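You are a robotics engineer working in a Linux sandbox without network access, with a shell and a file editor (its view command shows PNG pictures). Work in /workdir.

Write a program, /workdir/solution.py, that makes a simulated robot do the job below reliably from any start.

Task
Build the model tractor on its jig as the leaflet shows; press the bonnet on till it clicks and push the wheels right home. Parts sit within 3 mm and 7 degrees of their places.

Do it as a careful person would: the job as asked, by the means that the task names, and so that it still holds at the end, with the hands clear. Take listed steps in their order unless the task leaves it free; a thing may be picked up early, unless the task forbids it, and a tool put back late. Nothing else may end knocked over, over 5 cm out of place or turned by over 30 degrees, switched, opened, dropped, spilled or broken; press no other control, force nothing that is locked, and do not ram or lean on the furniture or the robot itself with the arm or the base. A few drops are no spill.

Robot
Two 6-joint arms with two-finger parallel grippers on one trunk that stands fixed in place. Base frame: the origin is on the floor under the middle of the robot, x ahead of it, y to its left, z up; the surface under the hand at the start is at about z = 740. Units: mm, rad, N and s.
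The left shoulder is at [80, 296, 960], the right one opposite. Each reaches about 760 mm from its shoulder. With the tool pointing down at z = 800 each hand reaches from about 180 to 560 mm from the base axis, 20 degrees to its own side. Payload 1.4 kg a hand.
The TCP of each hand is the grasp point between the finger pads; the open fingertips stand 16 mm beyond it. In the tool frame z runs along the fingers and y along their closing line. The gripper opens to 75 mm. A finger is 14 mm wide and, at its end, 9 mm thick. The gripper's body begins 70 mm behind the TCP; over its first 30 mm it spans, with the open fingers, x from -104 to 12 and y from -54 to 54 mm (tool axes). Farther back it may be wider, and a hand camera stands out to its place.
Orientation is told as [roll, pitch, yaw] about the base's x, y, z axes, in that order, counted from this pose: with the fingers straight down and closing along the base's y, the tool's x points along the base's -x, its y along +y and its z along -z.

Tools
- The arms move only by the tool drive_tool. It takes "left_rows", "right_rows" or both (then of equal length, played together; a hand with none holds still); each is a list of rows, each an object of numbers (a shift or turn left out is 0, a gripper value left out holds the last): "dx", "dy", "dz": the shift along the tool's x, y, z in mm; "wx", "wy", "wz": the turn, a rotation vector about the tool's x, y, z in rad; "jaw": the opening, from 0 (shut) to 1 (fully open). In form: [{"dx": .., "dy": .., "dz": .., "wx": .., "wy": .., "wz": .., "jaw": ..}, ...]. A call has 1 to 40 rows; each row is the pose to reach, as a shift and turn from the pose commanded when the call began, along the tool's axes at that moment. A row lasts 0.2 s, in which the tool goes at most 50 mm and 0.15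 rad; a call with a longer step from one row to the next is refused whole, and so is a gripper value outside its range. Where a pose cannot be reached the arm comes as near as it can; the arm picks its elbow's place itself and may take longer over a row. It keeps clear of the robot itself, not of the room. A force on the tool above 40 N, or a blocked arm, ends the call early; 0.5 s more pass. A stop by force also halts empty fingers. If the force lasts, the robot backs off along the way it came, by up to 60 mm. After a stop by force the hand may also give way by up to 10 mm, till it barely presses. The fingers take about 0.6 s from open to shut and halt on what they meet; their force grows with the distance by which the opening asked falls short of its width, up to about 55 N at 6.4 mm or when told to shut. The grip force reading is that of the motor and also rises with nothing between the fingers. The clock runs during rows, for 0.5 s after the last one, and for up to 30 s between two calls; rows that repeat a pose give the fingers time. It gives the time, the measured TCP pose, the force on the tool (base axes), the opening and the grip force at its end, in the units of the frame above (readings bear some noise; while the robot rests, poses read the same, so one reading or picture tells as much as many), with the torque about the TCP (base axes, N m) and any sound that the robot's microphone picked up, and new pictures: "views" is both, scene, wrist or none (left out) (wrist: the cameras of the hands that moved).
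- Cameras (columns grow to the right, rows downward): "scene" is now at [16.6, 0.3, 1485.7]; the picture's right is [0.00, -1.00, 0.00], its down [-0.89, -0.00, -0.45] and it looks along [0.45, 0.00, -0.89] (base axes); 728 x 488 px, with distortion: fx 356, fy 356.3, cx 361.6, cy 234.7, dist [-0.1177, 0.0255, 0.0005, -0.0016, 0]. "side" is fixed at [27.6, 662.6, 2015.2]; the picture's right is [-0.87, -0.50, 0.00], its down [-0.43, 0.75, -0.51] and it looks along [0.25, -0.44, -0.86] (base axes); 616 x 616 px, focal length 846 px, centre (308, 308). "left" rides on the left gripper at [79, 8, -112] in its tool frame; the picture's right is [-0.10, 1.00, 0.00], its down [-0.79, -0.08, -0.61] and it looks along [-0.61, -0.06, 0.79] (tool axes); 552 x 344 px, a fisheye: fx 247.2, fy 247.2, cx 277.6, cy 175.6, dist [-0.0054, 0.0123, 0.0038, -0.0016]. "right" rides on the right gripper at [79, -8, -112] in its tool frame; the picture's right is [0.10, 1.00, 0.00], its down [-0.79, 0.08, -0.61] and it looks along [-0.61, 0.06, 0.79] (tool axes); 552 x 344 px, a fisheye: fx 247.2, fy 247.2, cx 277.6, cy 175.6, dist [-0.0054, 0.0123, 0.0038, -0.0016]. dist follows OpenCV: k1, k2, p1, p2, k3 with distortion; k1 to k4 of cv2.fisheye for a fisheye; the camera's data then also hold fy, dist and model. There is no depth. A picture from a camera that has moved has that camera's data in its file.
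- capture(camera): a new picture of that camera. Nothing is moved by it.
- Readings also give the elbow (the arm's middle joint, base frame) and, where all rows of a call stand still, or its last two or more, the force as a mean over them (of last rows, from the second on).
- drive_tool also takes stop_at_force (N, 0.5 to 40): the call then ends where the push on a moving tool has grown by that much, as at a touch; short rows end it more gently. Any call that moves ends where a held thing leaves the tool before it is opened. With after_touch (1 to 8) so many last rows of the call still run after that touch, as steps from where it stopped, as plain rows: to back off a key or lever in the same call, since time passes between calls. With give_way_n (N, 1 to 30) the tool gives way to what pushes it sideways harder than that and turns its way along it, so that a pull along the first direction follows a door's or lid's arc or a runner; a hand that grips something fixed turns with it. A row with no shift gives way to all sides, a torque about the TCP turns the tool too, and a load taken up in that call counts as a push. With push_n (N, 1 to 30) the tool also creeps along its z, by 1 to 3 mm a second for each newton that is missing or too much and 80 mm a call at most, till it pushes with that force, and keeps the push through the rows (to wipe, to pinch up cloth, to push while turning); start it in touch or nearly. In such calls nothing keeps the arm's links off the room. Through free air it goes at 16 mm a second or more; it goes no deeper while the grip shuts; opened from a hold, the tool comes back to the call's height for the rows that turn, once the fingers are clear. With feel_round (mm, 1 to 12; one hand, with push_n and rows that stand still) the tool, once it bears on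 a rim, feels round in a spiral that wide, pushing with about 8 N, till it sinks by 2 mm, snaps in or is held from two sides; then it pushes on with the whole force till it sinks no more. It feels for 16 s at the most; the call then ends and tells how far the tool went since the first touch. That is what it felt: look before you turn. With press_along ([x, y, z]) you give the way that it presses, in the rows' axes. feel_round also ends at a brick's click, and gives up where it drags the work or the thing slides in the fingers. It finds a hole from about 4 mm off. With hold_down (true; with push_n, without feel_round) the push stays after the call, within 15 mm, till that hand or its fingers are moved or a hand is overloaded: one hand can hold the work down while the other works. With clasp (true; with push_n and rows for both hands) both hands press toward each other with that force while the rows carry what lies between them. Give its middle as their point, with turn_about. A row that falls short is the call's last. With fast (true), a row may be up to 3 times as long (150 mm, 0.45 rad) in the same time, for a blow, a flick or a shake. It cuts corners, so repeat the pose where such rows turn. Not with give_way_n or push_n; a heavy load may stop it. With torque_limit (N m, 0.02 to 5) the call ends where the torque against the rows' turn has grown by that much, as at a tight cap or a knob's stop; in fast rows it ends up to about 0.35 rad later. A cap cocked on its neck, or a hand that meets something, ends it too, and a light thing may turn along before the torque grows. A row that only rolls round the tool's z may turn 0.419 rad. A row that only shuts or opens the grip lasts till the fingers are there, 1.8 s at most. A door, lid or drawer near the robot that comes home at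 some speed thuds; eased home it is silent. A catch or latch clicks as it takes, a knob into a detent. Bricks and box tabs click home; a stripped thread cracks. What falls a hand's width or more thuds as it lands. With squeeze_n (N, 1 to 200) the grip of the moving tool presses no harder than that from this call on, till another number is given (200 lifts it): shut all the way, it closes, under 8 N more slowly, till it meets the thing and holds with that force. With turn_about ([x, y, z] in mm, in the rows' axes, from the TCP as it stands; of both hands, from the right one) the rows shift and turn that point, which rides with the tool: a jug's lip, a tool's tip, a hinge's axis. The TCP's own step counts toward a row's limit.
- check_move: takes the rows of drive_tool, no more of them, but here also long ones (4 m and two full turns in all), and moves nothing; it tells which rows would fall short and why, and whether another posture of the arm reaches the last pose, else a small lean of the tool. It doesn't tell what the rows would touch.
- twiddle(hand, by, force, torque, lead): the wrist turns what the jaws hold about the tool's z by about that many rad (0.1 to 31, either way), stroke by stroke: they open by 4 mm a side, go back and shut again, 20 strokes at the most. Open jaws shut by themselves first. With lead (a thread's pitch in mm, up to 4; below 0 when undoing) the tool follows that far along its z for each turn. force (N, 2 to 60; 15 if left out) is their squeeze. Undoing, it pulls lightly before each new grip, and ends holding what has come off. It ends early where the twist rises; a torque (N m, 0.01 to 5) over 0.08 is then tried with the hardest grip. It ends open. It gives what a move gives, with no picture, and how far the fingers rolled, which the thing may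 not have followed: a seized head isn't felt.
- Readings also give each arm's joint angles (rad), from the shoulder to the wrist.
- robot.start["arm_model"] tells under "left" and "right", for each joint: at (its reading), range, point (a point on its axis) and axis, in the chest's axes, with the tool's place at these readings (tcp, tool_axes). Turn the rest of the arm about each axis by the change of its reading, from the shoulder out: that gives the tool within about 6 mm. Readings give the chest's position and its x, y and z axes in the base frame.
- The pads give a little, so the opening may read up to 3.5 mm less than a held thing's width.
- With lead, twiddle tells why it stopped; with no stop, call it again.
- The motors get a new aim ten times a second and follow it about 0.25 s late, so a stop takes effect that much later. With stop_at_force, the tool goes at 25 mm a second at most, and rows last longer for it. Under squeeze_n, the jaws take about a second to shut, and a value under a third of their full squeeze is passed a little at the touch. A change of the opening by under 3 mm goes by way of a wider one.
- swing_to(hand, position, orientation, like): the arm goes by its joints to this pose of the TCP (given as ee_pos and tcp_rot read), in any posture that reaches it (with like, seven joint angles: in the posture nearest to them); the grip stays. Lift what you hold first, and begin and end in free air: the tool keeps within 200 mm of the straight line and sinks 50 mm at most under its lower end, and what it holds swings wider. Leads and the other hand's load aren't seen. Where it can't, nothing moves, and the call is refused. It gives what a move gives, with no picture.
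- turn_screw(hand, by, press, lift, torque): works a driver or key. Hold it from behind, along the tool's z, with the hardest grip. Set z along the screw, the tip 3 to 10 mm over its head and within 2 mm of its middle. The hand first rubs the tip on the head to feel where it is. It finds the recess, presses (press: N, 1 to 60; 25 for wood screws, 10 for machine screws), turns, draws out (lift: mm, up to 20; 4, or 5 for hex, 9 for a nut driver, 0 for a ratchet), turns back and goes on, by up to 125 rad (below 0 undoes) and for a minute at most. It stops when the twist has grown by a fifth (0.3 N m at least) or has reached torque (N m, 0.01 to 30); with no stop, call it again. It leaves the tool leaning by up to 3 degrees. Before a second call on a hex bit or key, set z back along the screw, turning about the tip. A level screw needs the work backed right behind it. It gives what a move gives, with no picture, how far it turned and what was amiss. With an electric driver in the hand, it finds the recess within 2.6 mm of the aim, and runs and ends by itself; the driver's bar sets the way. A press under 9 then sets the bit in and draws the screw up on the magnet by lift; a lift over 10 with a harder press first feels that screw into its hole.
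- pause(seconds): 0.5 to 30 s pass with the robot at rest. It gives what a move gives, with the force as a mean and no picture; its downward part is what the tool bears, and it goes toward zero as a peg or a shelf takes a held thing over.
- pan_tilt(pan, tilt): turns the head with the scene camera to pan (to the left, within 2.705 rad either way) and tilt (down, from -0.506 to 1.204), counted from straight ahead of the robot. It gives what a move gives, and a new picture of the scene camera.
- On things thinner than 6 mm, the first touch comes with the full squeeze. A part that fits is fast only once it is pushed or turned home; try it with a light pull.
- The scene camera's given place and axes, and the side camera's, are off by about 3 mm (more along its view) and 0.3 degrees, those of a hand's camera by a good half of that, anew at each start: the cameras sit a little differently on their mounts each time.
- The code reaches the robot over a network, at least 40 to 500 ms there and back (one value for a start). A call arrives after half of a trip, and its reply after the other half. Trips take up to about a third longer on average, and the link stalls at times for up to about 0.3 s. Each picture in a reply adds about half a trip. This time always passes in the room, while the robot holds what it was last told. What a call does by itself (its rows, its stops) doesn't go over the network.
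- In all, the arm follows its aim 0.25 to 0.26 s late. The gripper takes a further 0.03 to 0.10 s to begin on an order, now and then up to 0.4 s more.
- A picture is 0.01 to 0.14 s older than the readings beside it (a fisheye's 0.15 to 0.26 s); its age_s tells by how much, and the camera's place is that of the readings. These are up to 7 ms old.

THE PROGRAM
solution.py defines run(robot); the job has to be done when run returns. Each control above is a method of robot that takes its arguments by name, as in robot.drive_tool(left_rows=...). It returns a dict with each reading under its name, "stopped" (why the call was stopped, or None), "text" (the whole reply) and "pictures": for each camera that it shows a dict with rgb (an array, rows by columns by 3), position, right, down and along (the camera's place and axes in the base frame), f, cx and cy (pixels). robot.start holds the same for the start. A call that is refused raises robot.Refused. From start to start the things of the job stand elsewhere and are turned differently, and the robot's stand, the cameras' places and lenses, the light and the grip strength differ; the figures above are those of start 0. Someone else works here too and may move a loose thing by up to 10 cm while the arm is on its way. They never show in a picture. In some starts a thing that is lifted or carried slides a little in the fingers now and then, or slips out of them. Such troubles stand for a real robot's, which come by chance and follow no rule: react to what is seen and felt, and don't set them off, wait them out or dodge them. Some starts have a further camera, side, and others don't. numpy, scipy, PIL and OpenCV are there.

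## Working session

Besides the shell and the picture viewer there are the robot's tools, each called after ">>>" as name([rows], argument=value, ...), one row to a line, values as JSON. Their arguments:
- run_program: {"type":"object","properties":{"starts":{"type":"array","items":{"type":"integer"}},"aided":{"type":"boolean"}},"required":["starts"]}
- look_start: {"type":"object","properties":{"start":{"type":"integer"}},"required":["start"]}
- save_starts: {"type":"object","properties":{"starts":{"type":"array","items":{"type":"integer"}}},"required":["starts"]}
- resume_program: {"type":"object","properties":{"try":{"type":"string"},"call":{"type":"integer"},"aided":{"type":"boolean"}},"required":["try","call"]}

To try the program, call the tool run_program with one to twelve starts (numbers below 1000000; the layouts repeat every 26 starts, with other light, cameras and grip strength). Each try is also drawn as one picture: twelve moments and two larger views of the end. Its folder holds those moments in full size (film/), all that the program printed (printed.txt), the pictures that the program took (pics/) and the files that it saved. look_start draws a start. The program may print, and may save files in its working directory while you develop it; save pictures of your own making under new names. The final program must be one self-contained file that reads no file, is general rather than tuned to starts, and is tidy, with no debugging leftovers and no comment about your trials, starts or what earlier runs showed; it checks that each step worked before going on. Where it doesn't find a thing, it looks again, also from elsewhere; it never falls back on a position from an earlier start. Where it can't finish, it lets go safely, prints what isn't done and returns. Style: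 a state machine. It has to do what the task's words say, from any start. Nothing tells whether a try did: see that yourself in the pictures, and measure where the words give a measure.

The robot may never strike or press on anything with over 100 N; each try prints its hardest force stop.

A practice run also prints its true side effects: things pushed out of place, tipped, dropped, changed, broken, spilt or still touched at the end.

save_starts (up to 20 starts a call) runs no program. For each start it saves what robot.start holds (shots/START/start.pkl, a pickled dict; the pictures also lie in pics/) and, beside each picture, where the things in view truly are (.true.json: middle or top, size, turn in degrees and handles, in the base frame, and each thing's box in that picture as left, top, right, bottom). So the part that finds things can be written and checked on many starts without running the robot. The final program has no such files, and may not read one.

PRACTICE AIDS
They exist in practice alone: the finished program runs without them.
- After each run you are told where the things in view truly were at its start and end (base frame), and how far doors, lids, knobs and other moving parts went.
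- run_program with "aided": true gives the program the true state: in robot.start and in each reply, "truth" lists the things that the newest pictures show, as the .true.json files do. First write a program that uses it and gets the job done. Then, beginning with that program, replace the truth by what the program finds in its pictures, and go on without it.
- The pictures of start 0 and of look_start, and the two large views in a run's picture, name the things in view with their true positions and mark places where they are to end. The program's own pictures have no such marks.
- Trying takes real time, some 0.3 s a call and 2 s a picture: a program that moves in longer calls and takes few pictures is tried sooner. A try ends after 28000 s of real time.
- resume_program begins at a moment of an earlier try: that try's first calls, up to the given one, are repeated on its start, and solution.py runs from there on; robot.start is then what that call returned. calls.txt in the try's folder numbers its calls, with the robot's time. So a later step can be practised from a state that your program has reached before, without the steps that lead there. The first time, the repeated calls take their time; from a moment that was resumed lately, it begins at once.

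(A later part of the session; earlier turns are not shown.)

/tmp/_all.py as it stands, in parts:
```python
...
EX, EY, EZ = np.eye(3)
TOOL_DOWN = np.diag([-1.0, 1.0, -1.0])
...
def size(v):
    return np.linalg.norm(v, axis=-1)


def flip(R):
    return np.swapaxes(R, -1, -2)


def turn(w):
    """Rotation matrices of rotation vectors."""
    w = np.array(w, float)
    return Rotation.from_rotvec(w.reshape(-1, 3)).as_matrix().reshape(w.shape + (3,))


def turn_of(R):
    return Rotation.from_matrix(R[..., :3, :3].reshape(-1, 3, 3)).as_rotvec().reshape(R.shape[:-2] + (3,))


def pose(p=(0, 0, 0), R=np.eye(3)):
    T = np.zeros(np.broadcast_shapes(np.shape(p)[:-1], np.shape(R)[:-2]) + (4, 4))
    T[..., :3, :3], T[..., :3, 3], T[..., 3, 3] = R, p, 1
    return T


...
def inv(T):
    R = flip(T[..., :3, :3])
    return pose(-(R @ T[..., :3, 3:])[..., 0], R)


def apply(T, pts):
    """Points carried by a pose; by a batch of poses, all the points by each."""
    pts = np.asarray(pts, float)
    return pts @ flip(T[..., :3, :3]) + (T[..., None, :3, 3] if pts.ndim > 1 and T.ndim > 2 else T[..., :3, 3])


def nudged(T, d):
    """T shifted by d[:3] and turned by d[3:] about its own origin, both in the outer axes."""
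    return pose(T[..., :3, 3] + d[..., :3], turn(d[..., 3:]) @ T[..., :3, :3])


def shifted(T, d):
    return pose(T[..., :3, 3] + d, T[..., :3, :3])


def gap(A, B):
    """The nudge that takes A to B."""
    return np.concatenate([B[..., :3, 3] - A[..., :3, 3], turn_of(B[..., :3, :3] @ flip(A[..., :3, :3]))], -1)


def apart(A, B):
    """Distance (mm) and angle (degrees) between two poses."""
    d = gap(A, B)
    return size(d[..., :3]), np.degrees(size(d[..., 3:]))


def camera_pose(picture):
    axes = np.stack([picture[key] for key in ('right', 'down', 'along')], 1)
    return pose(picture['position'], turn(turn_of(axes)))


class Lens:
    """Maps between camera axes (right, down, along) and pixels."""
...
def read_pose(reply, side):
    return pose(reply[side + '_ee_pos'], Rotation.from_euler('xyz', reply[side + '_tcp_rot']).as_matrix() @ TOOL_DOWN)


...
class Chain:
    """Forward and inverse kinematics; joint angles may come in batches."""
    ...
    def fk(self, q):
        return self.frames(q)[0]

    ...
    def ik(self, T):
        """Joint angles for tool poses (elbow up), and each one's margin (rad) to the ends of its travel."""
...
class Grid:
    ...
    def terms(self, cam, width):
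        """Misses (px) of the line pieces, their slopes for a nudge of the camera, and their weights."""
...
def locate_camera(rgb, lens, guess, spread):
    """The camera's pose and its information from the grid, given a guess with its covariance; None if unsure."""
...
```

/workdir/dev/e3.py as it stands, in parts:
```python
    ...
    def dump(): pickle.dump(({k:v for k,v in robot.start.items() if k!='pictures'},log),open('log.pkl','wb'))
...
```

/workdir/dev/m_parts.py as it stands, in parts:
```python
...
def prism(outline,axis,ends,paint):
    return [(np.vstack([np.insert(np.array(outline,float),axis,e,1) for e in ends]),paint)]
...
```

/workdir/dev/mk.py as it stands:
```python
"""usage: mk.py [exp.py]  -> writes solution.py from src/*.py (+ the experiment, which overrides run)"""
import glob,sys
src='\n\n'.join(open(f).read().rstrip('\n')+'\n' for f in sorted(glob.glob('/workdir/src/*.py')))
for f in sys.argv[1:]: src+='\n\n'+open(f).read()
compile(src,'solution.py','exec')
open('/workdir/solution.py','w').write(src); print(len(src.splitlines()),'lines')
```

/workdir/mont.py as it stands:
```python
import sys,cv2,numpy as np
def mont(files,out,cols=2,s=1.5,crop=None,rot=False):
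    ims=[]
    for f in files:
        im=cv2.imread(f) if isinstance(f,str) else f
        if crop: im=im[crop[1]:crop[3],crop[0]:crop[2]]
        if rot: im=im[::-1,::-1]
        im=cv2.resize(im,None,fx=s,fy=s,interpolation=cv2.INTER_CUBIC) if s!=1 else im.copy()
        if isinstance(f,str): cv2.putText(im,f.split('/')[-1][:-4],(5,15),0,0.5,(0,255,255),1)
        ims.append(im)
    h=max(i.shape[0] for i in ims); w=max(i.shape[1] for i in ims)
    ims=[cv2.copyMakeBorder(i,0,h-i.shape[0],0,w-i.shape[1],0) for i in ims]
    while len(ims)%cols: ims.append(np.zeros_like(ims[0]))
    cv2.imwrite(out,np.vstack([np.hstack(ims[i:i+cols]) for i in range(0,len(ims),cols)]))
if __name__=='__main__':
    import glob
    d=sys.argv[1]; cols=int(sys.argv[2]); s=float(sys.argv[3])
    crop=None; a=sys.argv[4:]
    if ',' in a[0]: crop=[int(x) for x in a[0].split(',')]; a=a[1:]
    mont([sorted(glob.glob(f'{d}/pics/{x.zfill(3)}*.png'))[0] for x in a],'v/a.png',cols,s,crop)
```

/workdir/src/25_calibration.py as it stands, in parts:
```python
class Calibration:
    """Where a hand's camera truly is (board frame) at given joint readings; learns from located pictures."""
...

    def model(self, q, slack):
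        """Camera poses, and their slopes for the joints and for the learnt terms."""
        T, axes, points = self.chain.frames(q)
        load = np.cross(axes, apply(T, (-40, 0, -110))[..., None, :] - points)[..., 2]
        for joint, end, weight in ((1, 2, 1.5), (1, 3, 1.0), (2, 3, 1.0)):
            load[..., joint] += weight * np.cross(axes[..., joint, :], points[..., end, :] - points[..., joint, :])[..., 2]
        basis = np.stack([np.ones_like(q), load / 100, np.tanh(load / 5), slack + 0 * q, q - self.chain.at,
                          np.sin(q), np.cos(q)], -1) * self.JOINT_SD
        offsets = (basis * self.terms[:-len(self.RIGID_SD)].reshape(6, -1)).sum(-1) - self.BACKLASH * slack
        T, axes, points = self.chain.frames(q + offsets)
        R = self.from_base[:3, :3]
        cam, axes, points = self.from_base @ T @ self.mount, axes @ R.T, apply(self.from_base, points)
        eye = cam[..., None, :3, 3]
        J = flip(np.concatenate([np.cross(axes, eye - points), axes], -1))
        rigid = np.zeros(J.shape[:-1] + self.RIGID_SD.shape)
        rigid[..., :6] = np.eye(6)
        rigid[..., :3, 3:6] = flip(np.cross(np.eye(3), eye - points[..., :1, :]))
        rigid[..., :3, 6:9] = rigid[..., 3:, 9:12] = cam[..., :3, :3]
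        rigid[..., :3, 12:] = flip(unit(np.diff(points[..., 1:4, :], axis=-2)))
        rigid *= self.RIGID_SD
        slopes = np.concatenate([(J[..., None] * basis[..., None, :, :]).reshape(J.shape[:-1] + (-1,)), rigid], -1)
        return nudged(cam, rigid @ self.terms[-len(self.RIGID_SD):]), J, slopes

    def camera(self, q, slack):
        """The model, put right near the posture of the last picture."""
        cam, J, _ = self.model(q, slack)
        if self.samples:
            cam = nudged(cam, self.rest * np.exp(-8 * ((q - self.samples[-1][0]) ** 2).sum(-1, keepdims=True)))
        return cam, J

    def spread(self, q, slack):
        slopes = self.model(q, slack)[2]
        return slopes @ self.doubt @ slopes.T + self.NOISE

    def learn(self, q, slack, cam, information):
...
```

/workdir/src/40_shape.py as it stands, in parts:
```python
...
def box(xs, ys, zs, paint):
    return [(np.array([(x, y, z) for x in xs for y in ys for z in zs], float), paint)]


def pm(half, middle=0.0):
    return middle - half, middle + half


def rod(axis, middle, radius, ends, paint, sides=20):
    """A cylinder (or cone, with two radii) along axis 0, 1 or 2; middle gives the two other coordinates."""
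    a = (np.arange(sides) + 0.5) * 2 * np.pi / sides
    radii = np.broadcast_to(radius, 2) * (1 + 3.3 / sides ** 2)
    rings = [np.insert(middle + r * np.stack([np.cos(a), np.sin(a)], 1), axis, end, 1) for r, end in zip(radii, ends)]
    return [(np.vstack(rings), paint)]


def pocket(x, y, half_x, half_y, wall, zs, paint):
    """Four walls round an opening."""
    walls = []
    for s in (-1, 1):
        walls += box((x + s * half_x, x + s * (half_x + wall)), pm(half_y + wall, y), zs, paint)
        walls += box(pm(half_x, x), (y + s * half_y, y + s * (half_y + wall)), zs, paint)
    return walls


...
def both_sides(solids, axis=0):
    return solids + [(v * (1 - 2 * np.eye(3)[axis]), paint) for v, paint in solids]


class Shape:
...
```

View /workdir/v/a.png

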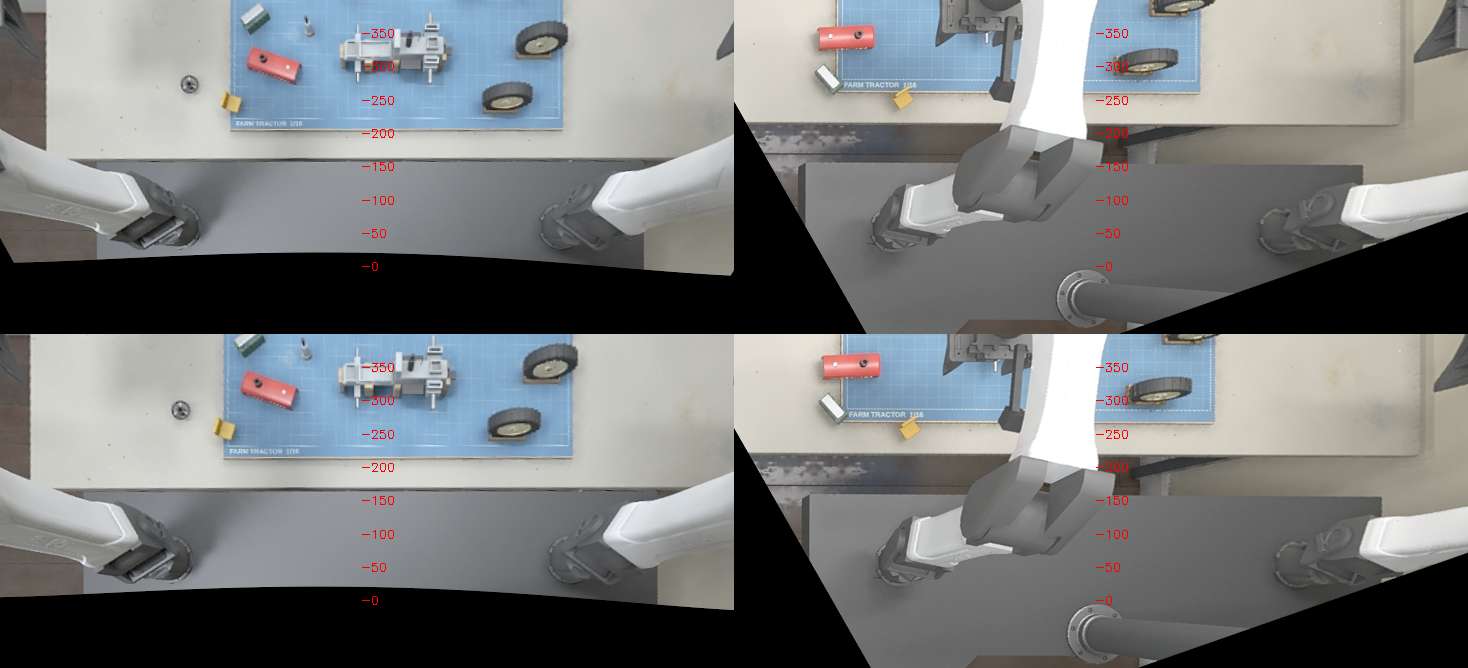

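View /workdir/v/b.png

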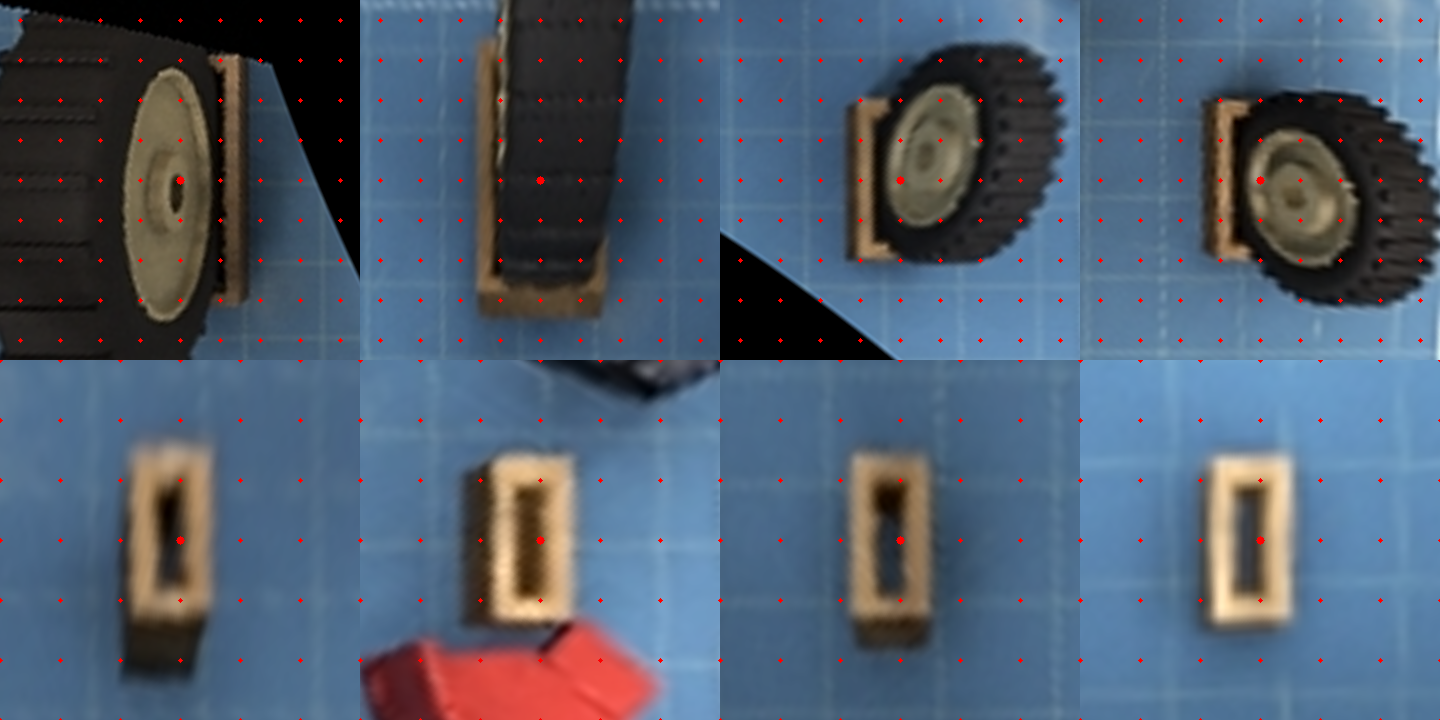

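```bash
cd /workdir && tail -n 8 runs/008_start0/calls.txt | cut -c1-400; python3 - <<'E'
s=open('src/40_shape.py').read()
s=s.replace('''def pocket(''','''def prism(axis, outline, ends, paint):
    return [(np.vstack([np.insert(np.array(outline, float), axis, end, 1) for end in ends]), paint)]


def loft(sections, paint):
    """Solids between neighbouring sections, each a list of points."""
    return [(np.array([*a, *b], float), paint) for a, b in zip(sections, sections[1:])]


def pocket(''')
open('src/40_shape.py','w').write(s)
E
cat > src/45_models.py <<'E'
# ----------------------------------------------------------------------------------------------
# Models (mm). The chassis lies in the board frame; each part has its axes as on the tractor.
# ----------------------------------------------------------------------------------------------
TABLE_Z = -10.0
MIRROR_Y = np.diag([1.0, -1.0, 1.0, 1.0])

CHASSIS = Shape(
    box(pm(14.9), (10.2, 93.7), (38.4, 45.4), 'grey') + box(pm(14.8), (-75.6, 10.2), (38.4, 63.3), 'grey')
    + box(pm(14.85), (-0.6, 8.7), (63.3, 85.6), 'grey') + box(pm(33.7), pm(4.7, 70.05), (27.6, 37.4), 'grey')
    + pocket(0, 80.9, 12.9, 7.0, 1.5, (45.4, 51.5), 'grey') + pocket(0, 39.8, 12.1, 25.2, 1.5, (45.4, 50.6), 'grey')
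    + pocket(0, -56, 7.8, 7.8, 1.6, (63.3, 72.6), 'grey') + box(pm(6.8), (-93.9, -75.6), (39.5, 42.7), 'black')
    + rod(2, (0, -16), 4.7, (63.3, 93.7), 'black', 12) + rod(2, (0, -16), 2.8, (93.7, 105.2), 'black', 12)
    + both_sides(box((14.8, 35.7), pm(11.6, -55), (41.7, 58.4), 'grey')
                 + pocket(28, -55, 2.45, 9.5, 2.2, (58.4, 68.6), 'grey')
                 + box((14.8, 31.8), (-42.6, -4.1), (41.5, 43.5), 'black')
                 + rod(0, (-55, 49.7), 3.5, (35.7, 60), 'steel', 12)
                 + rod(0, (70, 31.7), 2.4, (33.7, 50.1), 'steel', 12)), 2.5)
JIG = Shape(box(pm(11.9), (94.7, 100.8), (0, 43.8), 'wood') + box(pm(14), (44.1, 58), (0, 38), 'wood')
            + box(pm(14), (-70, -50), (0, 38), 'wood')
            + both_sides(box((15.5, 20.9), (44.1, 58), (0, 43.7), 'wood')
                         + box((15.5, 20.9), (-1.8, 7.9), (0, 43.6), 'wood')
                         + box((8.1, 17.8), (-82.9, -76.6), (0, 47.8), 'wood')), 3)
HOLDERS = {'exhaust': [(55, 160, 0)], 'front wheel': [(135, -135, 24.2), (135, -230, 24.2)],
           'rear wheel': [(-80, -190, 41), (20, -250, 41)]}
FIXTURES = [(JIG, pose()), (Shape(rod(2, (0, 0), 7.7, (0, 7.6), 'wood', 12)), pose(HOLDERS['exhaust'][0]))]
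FIXTURES += [(Shape(pocket(0, 0, *half, 4, (0, height), 'wood')), pose((x, y, 0)))
             for half, height, places in (((2.7, 9.8), 8, [(145, 110, 0), (145, 5, 0)]),
                                          ((7.5, 16), 5.5, HOLDERS['front wheel']),
                                          ((12, 27.5), 6, HOLDERS['rear wheel'])) for x, y, _ in places]


def bonnet_solids():
    roof = [(s * x, z) for x, z in ((18.1, 15.7), (15.4, 19.3), (9, 21.6), (3, 22.3)) for s in (-1, 1)]
    top = [(x, y, z) for x, z in roof for y in (-45.9, 42.3)] + [(x, 46.1, 9.9 + 0.37 * z) for x, z in roof]
    top += [(x, y, 14.7) for x in pm(18.1) for y in (-45.9, 46.1)]
    return ([(np.array(top), 'red')] + both_sides(box((16.4, 18.1), (-45.9, 46.1), (0, 14.7), 'red'))
            + box(pm(16.4), (44.1, 46.1), (4.2, 14.7), 'red') + rod(2, (0, -28.8), 3.2, (21.5, 23.7), 'steel', 12)
            + rod(2, (0, 17.1), 6.4, (21.5, 31.6), 'black', 16) + rod(2, (0, 17.1), 3.3, (30, 31.62), 'hole', 12))


def steering_solids():
    a, b = np.arange(21) * np.pi / 10, (np.arange(6) + 0.5) * np.pi / 3
    r, z = 16.0 + 1.25 * np.cos(b), 9.7 + 1.25 * np.sin(b)
    return (rod(2, (0, 0), 6.3, (0, 11.75), 'black', 16) + rod(2, (0, 0), 3.3, (-0.02, 11.77), 'hole', 12)
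            + loft([np.stack([r * np.cos(t), r * np.sin(t), z], 1) for t in a], 'black'))


def mudguard_solids():
    def arc(radius):
        a = np.linspace(-0.7, 0.7, 9)
        return np.stack([radius * np.sin(a), radius * np.cos(a) - 9], 1)

    roof = [[(x, *p) for x in (-1.8, 16.6) for p in pair] for pair in zip(arc(47.3), arc(49.55))]
    return (box(pm(1.85), pm(8.85), (0, 10.4), 'red') + loft(roof, 'red')
            + prism(0, [(-11.9, 10.4), (11.9, 10.4), *arc(48.5)], pm(1.75), 'red'))


def wheel_solids(radius, half, rim, boss, boss_half, bore):
    return (rod(0, (0, 0), radius, pm(half), 'black', 28) + rod(0, (0, 0), rim, pm(half + 0.2), 'cream', 24)
            + rod(0, (0, 0), boss, pm(boss_half), 'cream', 12) + rod(0, (0, 0), bore, pm(boss_half + 0.02), 'hole', 12))


SHAPES = {
    'radiator': Shape(box(pm(11.9), pm(5.85), (0, 39.4), 'black') + box(pm(10), pm(5.87), (8, 37), 'grille')),
    'engine': Shape(box(pm(10.9), pm(23.8), (0, 21.2), 'green') + box(pm(6.7), pm(21), (21.2, 30.2), 'steel')),
    'bonnet': Shape(bonnet_solids(), 2),
    'exhaust': Shape(rod(2, (0, 0), 2.9, (0, 9.7), 'steel', 12) + rod(2, (0, 0), 5.8, (9.7, 33.4), 'steel', 16)
                     + rod(2, (0, 0), 2.35, (33.4, 51.7), 'black', 12), 1.2),
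    'seat': Shape(box(pm(6.85), pm(6.85), (0, 15.3), 'black') + box(pm(13.55), (-12.3, 11.7), (15.3, 18.3), 'yellow')
                  + prism(0, [(-13.7, 18.3), (-9.4, 18.3), (-14.5, 36.5), (-9.4, 36.7)], pm(13.3), 'yellow')),
    'steering wheel': Shape(steering_solids()),
    'mudguard': Shape(mudguard_solids()),
    'front wheel': Shape(wheel_solids(23.1, 5.75, 15.3, 7.3, 6.45, 3.1)),
    'rear wheel': Shape(wheel_solids(41.2, 10.05, 26.7, 7.5, 10.9, 4.1), 2.5),
}

FINGER_SOLIDS = loft([[(x, y, z) for x in (back, 5.9) for y in (inner, outer)] for z, back, inner, outer in (
    (14.5, -5.4, -0.1, 2.4), (2.4, -17, 0, 4.25), (-17.6, -34.2, 1.1, 8.9), (-34.6, -50, 2.2, 16.7),
    (-55.6, -76, 4.1, 24.5), (-64, -76, 4.1, 24.5))], 'robot')
PALM_SOLIDS = (box((-104, 8), pm(47), (-100, -63), 'robot') + rod(2, (-44, 0), 30, (-200, -100), 'robot', 8)
               + box((-102, -70), pm(30), (-114, -100), 'robot'))
FINGER = Shape(FINGER_SOLIDS + box((-102, -76), (4, 25), (-64, -54), 'robot'), 2.5)
PALM = Shape(PALM_SOLIDS)
FINGER_HULL = Shape(FINGER.solids + box(pm(7), (0, 9), (-20, 16), 'robot'))
PALM_HULL = Shape(PALM_SOLIDS + box((-10, 62), pm(14), (-122, -104), 'robot')
                  + box((62, 102), pm(24), (-136, -94), 'robot'))


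def finger_poses(tool, opening):
    finger = pose((0, opening / 2, 0))
    return [tool @ finger, tool @ MIRROR_Y @ finger]
E
cat > src/60_arm.py <<'E'
# ----------------------------------------------------------------------------------------------
# One arm. Its joints are soft and have friction and backlash, so a command has to lead the wanted
# angle by a lag that depends on the way that the joint goes. "Links" are angles past the backlash.
# ----------------------------------------------------------------------------------------------
FULL_OPENING = 75.0


class Arm:
    FRICTION = np.array([7.0, 22.0, 16.0, 16.0, 15.0, 15.0]) * 1e-3
    SAG = np.array([0.0, -3.0, -5.0, 1.0, 0.0, 0.0]) * 1e-3

    def __init__(self, start, side):
        self.side, self.sign = side, 1 if side == 'left' else -1
        self.chain = Chain(start, side)
        self.command = read_pose(start, side)
        self.mount = inv(self.command) @ camera_pose(start['pictures'][side])
        self.calibration = Calibration(self.chain, self.mount, pose())
        self.q = self.chain.ik(self.command)[0]
        self.slack, self.way = np.zeros(6), np.zeros(6)
        self.lags = {1: self.SAG + self.FRICTION, -1: self.SAG - self.FRICTION}
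        self.opening = start[side + '_gripper_width']

    @property
    def links(self):
        return self.q - self.calibration.backlash * self.slack

    @property
    def lag(self):
        return self.chain.ik(self.command)[0] - self.q

    @property
    def tool(self):
        return self.tool_at(self.links)

    def tool_at(self, links):
        return self.calibration.camera(links, 0)[0] @ inv(self.mount)

    def links_for(self, tools):
        """Link angles for true tool poses in the board frame, and their margins (rad)."""
        aim = inv(self.calibration.from_base) @ tools
        links, margin = self.chain.ik(aim)
        for _ in range(3):
            aim = self.chain.fk(links) @ inv(self.tool_at(links)) @ tools
            links, left = self.chain.ik(aim)
        return links, np.minimum(left, margin + 0.04)

    def read(self, reply, passed=()):
        """Takes in a reading; passed holds the angles that the motors went through on the way."""
        q = self.chain.ik(read_pose(reply, self.side))[0]
        self.opening = reply[self.side + '_gripper_width']
        if len(passed):
            for step in np.diff([self.q, *passed[:-1]], axis=0):
                self.slack = np.clip(self.slack + step / self.calibration.backlash, -1, 1)
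            last = passed[-2] if len(passed) > 1 else self.q
            change = q - last
            surely = (self.way * (q - passed[-1]) > -0.006) & (self.way * (last - self.q) > 0.012)
            self.slack = np.where(surely, self.way, np.clip(self.slack + change / self.calibration.backlash, -1, 1))
        self.q = q

    def commands(self, path, care=1.0):
        """Commanded poses that lead the joints along a path of link angles, and the motor angles on it."""
        links, q, lag, way = self.links, self.q, self.lag, np.zeros(6)
        motors, commands = [], []
        for goal in path:
            moves = np.abs(goal - links) > 3e-4
            way = np.where(moves, np.sign(goal - links), way)
            wanted = np.where(way > 0, self.lags[1], self.lags[-1])
            loaded = way * (wanted - lag) < 0.003
            lag = np.where(moves & ~loaded, lag + care * (wanted - lag), lag)
            q = np.where(moves, goal + self.calibration.backlash * way, q)
            links = np.where(moves, goal, links)
            motors.append(q)
            commands.append(q + lag)
        self.way = way
        return self.chain.fk(np.array(commands)), np.array(motors)

    def learn_lags(self, before):
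        """After a free move: the lag of each joint that went on to its end."""
        for way in (1, -1):
            went = (self.way == way) & (way * (self.q - before) > 0.004)
            change = np.where(went, np.clip(self.lag - self.lags[way], -0.004, 0.004), 0)
            self.lags[way] = self.lags[way] + 0.6 * change

    def correction(self, goal, point):
        """Link angles that bring a point riding with the tool nearest its goal with few joints turning back."""
        tool = self.tool
        eye, J = self.calibration.camera(self.links, 0)
        at = apply(tool, point)
        J = np.vstack([J[:3] + np.cross(J[3:].T, at - eye[:3, 3]).T, J[3:]])
        weight = np.array([1, 1, 1, 20, 20, 20])
        miss = weight * np.r_[apply(goal, point) - at, gap(tool, goal)[3:]]
        used = (np.arange(64)[:, None] >> np.arange(6)) & 1
        A = weight[:, None] * J * used[:, None]
        steps = np.linalg.solve(flip(A) @ A + 20 * np.eye(6), (miss @ A)[..., None])[..., 0]
        back = (steps * (self.lag - self.SAG) < 0.6 * np.abs(steps) * self.FRICTION) & (used > 0)
        risk = np.where(back, 0.002, 0.0003) * used * size((weight[:, None] * J).T)
        cost = size((A @ steps[..., None])[..., 0] - miss) ** 2 + (risk ** 2).sum(1)
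        return self.links + steps[cost.argmin()]


def paced(arm, path, step):
    """Link angles for rows along a path, at most step mm (or a matching turn) each, slowing at the end."""
    path = np.array([arm.links, *path])
    path = np.vstack([np.linspace(a, b, 1 + int(np.abs(a - b).max() / 0.05), endpoint=False)
                      for a, b in zip(path, path[1:])] + [path[-1]])
    tools = arm.chain.fk(path)
    distance, angle = apart(tools[:-1], tools[1:])
    effort = np.r_[0, np.cumsum(np.maximum(distance, 6 * angle) / step + 1e-9)]
    share = np.linspace(0, 1, int(1.3 * effort[-1]) + 3)[1:]
    share = 0.4 * share + 0.6 * share ** 2 * (3 - 2 * share)
    return np.stack([np.interp(share * effort[-1], effort, column) for column in path.T], 1)


def as_rows(start, poses):
    steps = inv(start) @ np.array(poses)
    return [dict(zip(('dx', 'dy', 'dz', 'wx', 'wy', 'wz'), map(float, row)))
            for row in np.hstack([steps[:, :3, 3], turn_of(steps)])]


def within_row_limits(start, poses):
    out = []
    for T in poses:
        d = gap(start, T)
        count = int(max(size(d[:3]) / 46, size(d[3:]) / 0.14)) + 1
        out += [nudged(start, d * (i + 1) / count) for i in range(count)]
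        start = T
    return out
E
python3 - <<'E'
s=open('/workdir/src/25_calibration.py').read()
s=s.replace('''    def model(self, q, slack):''','''    @property
    def backlash(self):
        learnt = self.terms[:-len(self.RIGID_SD)].reshape(6, -1)[:, 3] * self.JOINT_SD[3]
        return np.maximum(self.BACKLASH - learnt, 3e-4)

    def model(self, q, slack):''')
open('/workdir/src/25_calibration.py','w').write(s)
E
cat > dev/e4.py <<'E'
import pickle,time
def run(robot):
    rng=np.random.default_rng(int(robot.start['left_ee_pos'][0]*10))
    ex=[t for t in robot.start['truth'] if t['name']=='exhaust stack'][0]['centre']; B=pose((ex[0]-55,ex[1]-160,750))
    arms={s:Arm(robot.start,s) for s in ('left','right')}; log=[]
    for a in arms.values(): a.calibration.from_base=inv(B)
    def go(a,path,step=35,hold=2,care=1.0,look=False,tag=None,raw=False):
        before=a.q; cs,ms=a.commands(path if raw else paced(a,path,step),care); cs=within_row_limits(a.command,list(cs)+[cs[-1]]*hold)
        while cs:
            now,cs=cs[:40],cs[40:]; r=robot.drive_tool(**{a.side+'_rows':as_rows(a.command,now)},views='wrist' if look and not cs else 'none'); a.command=now[-1]
            if r['stopped']: print(r['stopped'])
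        a.read(r,ms); pred=a.tool; rec=dict(side=a.side,tag=tag,before=before,q=a.q,want=ms[-1],lag=a.lag,way=a.way,slack=a.slack.copy(),pred=pred,lags=dict(a.lags),qc=a.chain.ik(a.command)[0],goal=path[-1],t=r['t'],force=r[a.side+'_force'],moment=r[a.side+'_moment']); a.learn_lags(before)
        if look:
            p=r['pictures'][a.side]; c=a.calibration; res=locate_camera(p['rgb'],Lens(p),c.camera(a.q,a.slack)[0],c.spread(a.q,a.slack))
            if res: c.learn(a.q,a.slack,*res); rec['true']=res[0]@inv(a.mount)
            else: print('no fix')
        log.append(rec); return rec
    for a in arms.values(): go(a,[a.links_for(inv(B)@pose((230,480*a.sign,1000),TOOL_DOWN))[0]])
    P=np.array([0,0,20.])
    for a in arms.values():
        def sample(z):
            while 1:
                T=pose([rng.uniform(-60,40),rng.uniform(-60,90),z],turn([rng.normal()*0.15,rng.uniform(-0.4,0.05),0])@turn([0,0,rng.uniform(-2,2)])@TOOL_DOWN)
                if a.links_for(T)[1]>0.1 and a.links_for(shifted(T,40*EZ))[1]>0.1: return T
        for i in range(5): go(a,[a.links_for(sample(rng.uniform(170,230)))[0]],look=True)
        for i in range(9):
            T=sample(150); o=[]
            go(a,[a.links_for(shifted(T,35*EZ))[0]],look=True,tag='far')
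            def show(rec,T):
                rec['T']=T
                if 'true' in rec: e=apply(rec['true'],P)-apply(T,P); o.append('%.1f,%.1f,%.1f/%.1f'%(*e,apart(rec['true'],T)[1]))
            show(go(a,a.links_for(shifted(T,np.outer([24,12,0],EZ)))[0],step=10,look=True,tag='near'),T)
            for k in range(4): show(go(a,[a.correction(T,P)],care=0.95,hold=3,look=True,tag='fix',raw=True),T)
            T2=shifted(T,-4*EZ); show(go(a,a.links+a.links_for(shifted(a.tool,np.outer([-2,-4],EZ)))[0]-a.links_for(a.tool)[0],step=2,look=True,tag='down'),T2)
            print(' '.join(o)); pickle.dump(log,open('log.pkl','wb'))
        go(a,[a.links_for(shifted(T,60*EZ))[0],a.links_for(inv(B)@pose((230,480*a.sign,1000),TOOL_DOWN))[0]])
E
python3 dev/mk.py dev/e4.py && cd dev && python3 -c "
from lib import *
st=pickle.load(open('/workdir/shots/0/start.pkl','rb')); a=Arm(st,'left'); T=pose((400,100,900),TOOL_DOWN); l,m=a.links_for(T); print(l,m,a.commands(paced(a,[l],35))[0].shape,a.correction(shifted(a.tool,EZ),np.zeros(3))-a.links)"
```

```text
37 72.7 s drive_tool
38 74.5 s drive_tool
39 76.4 s drive_tool
40 78.3 s drive_tool
41 80.2 s drive_tool
42 81.7 s drive_tool
43 82.9 s drive_tool
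44 84.2 s drive_tool
869 lines
[0.48 0.66 1.26 1.22 1.57 0.48] 0.3164459632079788 (9, 4, 4) [ 0. -0.  0.  0.  0.  0.]
```

>>> run_program(starts=[2,1], aided=true)

```text
start 2: the program ran to its end; ended at 324 s after 140 calls; force stops 0; side effects: none; picture: runs/009_start2/film.png
truly, at the start (base frame, mm): engine block middle [414.0, 368.0, 755.0], turned 98.0 degrees; radiator middle [262.0, 236.0, 760.0], turned -45.0 degrees; exhaust stack middle [475.0, 160.0, 776.0], turned -90.0 degrees; steering wheel middle [435.0, 293.0, 756.0], turned 88.0 degrees; tractor seat middle [604.0, 73.0, 769.0], turned 125.0 degrees; mudguard middle [466.0, 116.0, 759.0], turned 3.0 degrees; big rear wheel middle [340.0, -190.0, 791.0], turned -90.0 degrees; small front wheel middle [555.0, -135.0, 774.0], turned -90.0 degrees; mudguard middle [484.0, -221.0, 759.0], turned -98.0 degrees; big rear wheel middle [440.0, -250.0, 791.0], turned -90.0 degrees; small front wheel middle [555.0, -230.0, 774.0], turned -90.0 degrees; bonnet middle [405.0, 206.0, 766.0], turned -90.0 degrees; tractor chassis middle [420.0, 0.0, 816.0], turned -90.0 degrees; tractor kit board middle [455.0, 0.0, 769.0], turned -90.0 degrees
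truly, at the end (base frame, mm): engine block middle [414.0, 368.0, 755.0], turned 98.0 degrees; radiator middle [262.0, 236.0, 760.0], turned -45.0 degrees; exhaust stack middle [475.0, 160.0, 776.0], turned -90.0 degrees; steering wheel middle [435.0, 293.0, 756.0], turned 88.0 degrees; tractor seat middle [604.0, 73.0, 769.0], turned 125.0 degrees; mudguard middle [466.0, 116.0, 759.0], turned 3.0 degrees; big rear wheel middle [340.0, -190.0, 791.0], turned -90.0 degrees; small front wheel middle [555.0, -135.0, 774.0], turned -90.0 degrees; mudguard middle [484.0, -221.0, 759.0], turned -98.0 degrees; big rear wheel middle [440.0, -250.0, 791.0], turned -90.0 degrees; small front wheel middle [555.0, -230.0, 774.0], turned -90.0 degrees; bonnet middle [405.0, 206.0, 766.0], turned -90.0 degrees
0.1,0.4,-2.2/0.5 0.2,0.2,-2.0/0.4 0.3,0.2,0.3/0.5 -0.0,0.2,0.5/0.4 -0.4,-0.5,0.4/0.5 -0.3,-0.8,2.6/0.6
-0.6,-1.6,-1.0/0.4 0.6,0.6,-2.3/0.8 -0.7,0.3,-1.3/0.8 -0.6,-0.0,-1.1/0.9 -0.6,-0.2,-1.0/1.0 -1.7,-0.1,-3.2/1.2
1.2,1.2,3.2/0.8 1.4,-0.1,0.3/0.6 1.2,-0.2,0.3/0.7 -0.9,0.2,-1.4/0.4 -1.0,-0.6,-0.9/0.7 -1.9,0.0,-3.9/0.8
-0.5,0.7,-1.2/0.2 -0.5,0.4,-1.2/0.3 -0.7,0.2,-1.1/0.4 0.9,-0.6,1.2/0.6 -0.7,0.3,-0.5/0.3 -0.5,0.1,0.5/0.5
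-0.6,-0.2,0.2/0.2 -0.1,-0.6,-0.7/0.4 -0.5,-0.3,-2.2/0.3 -0.2,0.2,-2.1/0.6 -0.0,0.4,-1.9/0.6 0.9,-0.5,-0.4/0.7
0.7,0.2,1.7/0.2 -0.3,0.0,-1.1/0.9 0.1,0.1,-1.0/0.4 0.2,0.0,-0.1/0.4 0.1,0.0,-0.0/0.4 0.2,-0.3,1.0/0.5
-3.2,1.7,-3.8/1.1 -0.1,0.9,-0.6/0.2 -0.2,0.8,-0.6/0.2 -0.9,0.2,-0.6/0.5 0.9,-0.7,0.3/1.1 1.3,-1.0,-0.2/1.1
0.2,-0.5,-1.3/0.4 0.3,-0.3,-1.5/0.4 -0.1,-0.5,0.3/0.7 -1.7,1.3,-0.7/0.4 0.4,0.1,-0.8/0.7 1.2,-0.6,-0.5/0.9
1.7,-1.7,2.1/0.7 -1.2,0.4,-3.3/0.2 -1.5,0.5,-3.4/0.4 0.3,-0.4,2.7/0.3 0.5,-0.6,2.7/0.2 0.5,-0.7,-0.3/0.4
0.1,-0.8,-2.6/0.6 0.3,-0.5,-2.4/0.6 -0.5,0.5,1.8/0.8 -0.7,0.2,-0.1/0.7 0.6,-0.7,-0.1/1.3 -0.0,-1.1,1.7/1.2
0.3,-0.2,-0.7/0.5 0.2,-0.2,-1.3/0.3 -0.1,-0.2,-0.9/0.2 -0.3,-0.1,-0.8/0.2 -0.3,-0.1,0.1/0.3 -0.5,-0.2,-0.9/0.3
-0.6,0.3,1.4/0.4 0.5,-0.4,-1.6/0.7 -0.1,-0.5,-1.8/0.4 -0.1,-0.4,-0.4/0.4 -0.2,-0.3,-0.3/0.4 -1.2,-0.9,-3.6/0.6
-0.3,1.9,-1.9/0.3 -1.6,-1.3,-3.1/1.1 0.7,0.4,2.9/0.6 0.6,0.5,2.9/0.6 -0.5,0.0,-1.3/1.2 -1.2,-0.5,-4.7/1.5
0.5,-0.1,-0.7/0.1 0.3,-0.8,-2.0/0.6 -0.4,0.1,-2.9/0.6 0.3,0.6,2.4/0.9 0.1,0.4,0.2/1.0 -0.3,0.1,-0.0/1.1
-0.0,-0.4,-0.0/0.4 -0.5,-0.2,-1.5/0.4 -0.8,0.5,-0.5/1.0 -0.0,-0.5,-0.5/0.3 0.1,-0.4,-0.5/0.3 -0.0,-0.3,0.1/0.3
0.6,-0.8,-0.5/0.3 0.1,0.2,-0.7/0.5 -0.6,-0.0,-1.3/0.9 -0.4,0.2,-2.5/1.3 -0.3,0.2,-2.5/1.4 -0.7,-0.2,-3.9/1.5
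1.1,0.6,0.4/0.5 -0.0,-0.1,-1.6/0.3 -2.0,-1.5,-1.8/0.7 -0.2,-0.1,1.2/0.2 0.8,0.7,1.4/0.5 1.1,0.9,1.7/0.6
0.1,-0.8,-5.7/0.8 0.7,0.6,2.4/0.5 -0.5,-0.0,0.4/0.4 0.7,1.0,0.0/1.0 0.5,0.5,0.0/1.0 0.6,0.7,-0.4/1.2

start 1: the program ran to its end; ended at 375 s after 141 calls; force stops 0; side effects: none; picture: runs/009_start1/film.png
truly, at the start (base frame, mm): engine block middle [353.0, 58.0, 765.0], turned 46.0 degrees; radiator middle [503.0, 373.0, 760.0], turned -98.0 degrees; exhaust stack middle [525.0, 160.0, 776.0], turned -90.0 degrees; steering wheel middle [545.0, 309.0, 756.0], turned -3.0 degrees; tractor seat middle [392.0, 210.0, 769.0], turned -74.0 degrees; mudguard middle [415.0, 128.0, 759.0], turned -13.0 degrees; big rear wheel middle [390.0, -190.0, 791.0], turned -90.0 degrees; small front wheel middle [605.0, -135.0, 774.0], turned -90.0 degrees; mudguard middle [553.0, -178.0, 759.0], turned 138.0 degrees; big rear wheel middle [490.0, -250.0, 791.0], turned -90.0 degrees; small front wheel middle [605.0, -230.0, 774.0], turned -90.0 degrees; bonnet middle [508.0, 221.0, 766.0], turned 12.0 degrees; tractor chassis middle [470.0, 0.0, 816.0], turned -90.0 degrees; tractor kit board middle [505.0, 0.0, 769.0], turned -90.0 degrees
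truly, at the end (base frame, mm): engine block middle [353.0, 58.0, 765.0], turned 46.0 degrees; radiator middle [503.0, 373.0, 760.0], turned -98.0 degrees; exhaust stack middle [525.0, 160.0, 776.0], turned -90.0 degrees; steering wheel middle [545.0, 309.0, 756.0], turned -3.0 degrees; tractor seat middle [392.0, 210.0, 769.0], turned -74.0 degrees; mudguard middle [415.0, 128.0, 759.0], turned -13.0 degrees; big rear wheel middle [390.0, -190.0, 791.0], turned -90.0 degrees; small front wheel middle [605.0, -135.0, 774.0], turned -90.0 degrees; mudguard middle [553.0, -178.0, 759.0], turned 138.0 degrees; big rear wheel middle [490.0, -250.0, 791.0], turned -90.0 degrees; small front wheel middle [605.0, -230.0, 774.0], turned -90.0 degrees; bonnet middle [508.0, 221.0, 766.0], turned 12.0 degrees
2.0,1.5,0.8/0.5 -0.5,0.7,-3.0/0.6 -0.4,0.5,-2.6/0.7 0.4,-0.1,1.6/0.7 -1.0,0.7,-1.4/0.5 -2.1,-0.7,-1.5/0.6
-0.3,0.9,2.8/0.4 0.3,-0.4,0.1/0.3 -0.2,-0.4,-1.9/0.5 -0.5,0.2,-2.2/1.1 0.2,0.2,-1.8/0.7 0.6,-0.0,0.7/0.7
-0.3,-0.4,-0.9/0.3 0.3,0.2,-1.2/0.4 -1.3,1.1,-6.1/0.7 -1.3,0.9,-5.9/0.7 2.8,-1.7,6.8/1.6 2.3,-1.7,8.2/1.5
0.3,-0.8,0.4/0.3 -0.1,-0.5,-0.7/0.4 -0.3,-0.5,-1.0/0.5 -0.9,1.6,-2.8/0.8 -0.9,1.4,-2.7/0.8 1.6,-0.6,-0.5/0.8
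-2.1,1.0,-3.8/0.5 -0.9,0.2,-1.9/0.6 0.3,-0.4,0.9/1.2 0.0,-1.0,0.8/0.2 0.1,-1.2,0.8/0.2 0.0,-0.2,0.1/0.3
0.2,0.3,-0.2/0.4 -0.4,0.7,-1.8/0.3 0.0,0.0,-0.5/0.7 0.4,-0.6,-0.2/1.1 1.7,-1.3,1.1/0.3 1.8,-1.5,1.6/0.4
1.2,1.3,0.8/0.4 0.3,1.1,-2.1/0.6 0.1,-0.0,1.3/0.8 -0.8,0.5,-0.1/0.8 0.2,-0.2,0.1/0.9 1.1,-1.3,2.2/1.3
0.6,-0.8,3.3/0.5 -0.6,0.7,-1.7/0.3 1.6,0.4,-0.5/1.3 -0.5,-0.1,-1.5/2.0 0.0,-0.1,-0.3/3.3 0.9,-1.1,1.8/3.4
-1.7,-1.3,0.9/0.4 -0.6,1.1,-2.1/0.6 -0.6,0.6,-2.1/0.8 -0.2,-0.3,0.2/1.1 1.4,-1.0,0.7/1.0 1.7,-1.0,2.2/1.1
-0.1,0.4,1.3/0.1 -0.2,0.6,-0.7/0.3 0.6,-0.2,-0.1/0.7 -0.2,-0.4,-2.8/1.2 0.0,-0.8,-2.5/0.7 0.4,0.5,-0.7/0.5
0.5,0.4,2.9/0.5 -0.3,-0.7,-1.3/0.2 -0.3,-1.0,-2.9/0.3 -0.2,-0.7,-2.5/0.4 0.1,0.2,1.7/0.9 -0.1,-0.1,1.0/0.9
-0.8,-0.5,0.4/0.3 -0.7,-0.3,-3.4/0.3 -0.7,-0.3,-3.4/0.3 -0.2,-0.1,-1.4/0.3 -0.2,-0.0,-1.2/0.3 -0.9,-0.4,-1.7/0.3
1.3,1.4,7.1/0.5 -0.2,-0.4,-1.1/0.5 -0.2,0.0,-1.0/0.3 -0.1,0.0,-1.0/0.4 -0.2,0.1,-0.9/0.5 0.2,0.5,1.5/0.5
-0.1,1.2,-0.6/0.4 -0.1,0.1,-3.0/0.3 0.3,-0.0,-2.9/0.3 0.8,0.5,3.8/0.9 1.9,0.9,3.3/1.1 1.3,0.6,1.3/1.0
-0.5,-0.9,-2.0/0.3 -0.8,0.6,-2.0/0.7 -0.5,0.0,-0.4/0.7 0.1,0.3,0.8/1.2 0.1,0.4,0.5/1.3 1.9,1.7,3.7/1.5
1.5,-1.7,-0.3/0.1 1.0,-0.6,0.1/1.0 -1.1,-0.4,-2.4/0.9 0.4,1.1,-0.9/2.2 0.8,0.9,-0.2/3.1 1.6,1.5,1.7/3.2
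1.8,-0.7,4.5/0.5 0.1,-0.7,-1.5/0.5 -0.6,0.8,-1.7/0.5 -2.4,-0.4,-1.4/0.5 0.4,0.4,-1.2/1.1 -0.6,-0.3,-2.6/1.0
0.5,-0.4,0.6/0.1 1.0,0.7,0.8/0.6 0.6,0.8,0.9/0.2 -0.3,0.1,-0.1/0.1 -0.5,0.0,-0.2/0.2 -1.3,-1.0,-1.8/0.5
```

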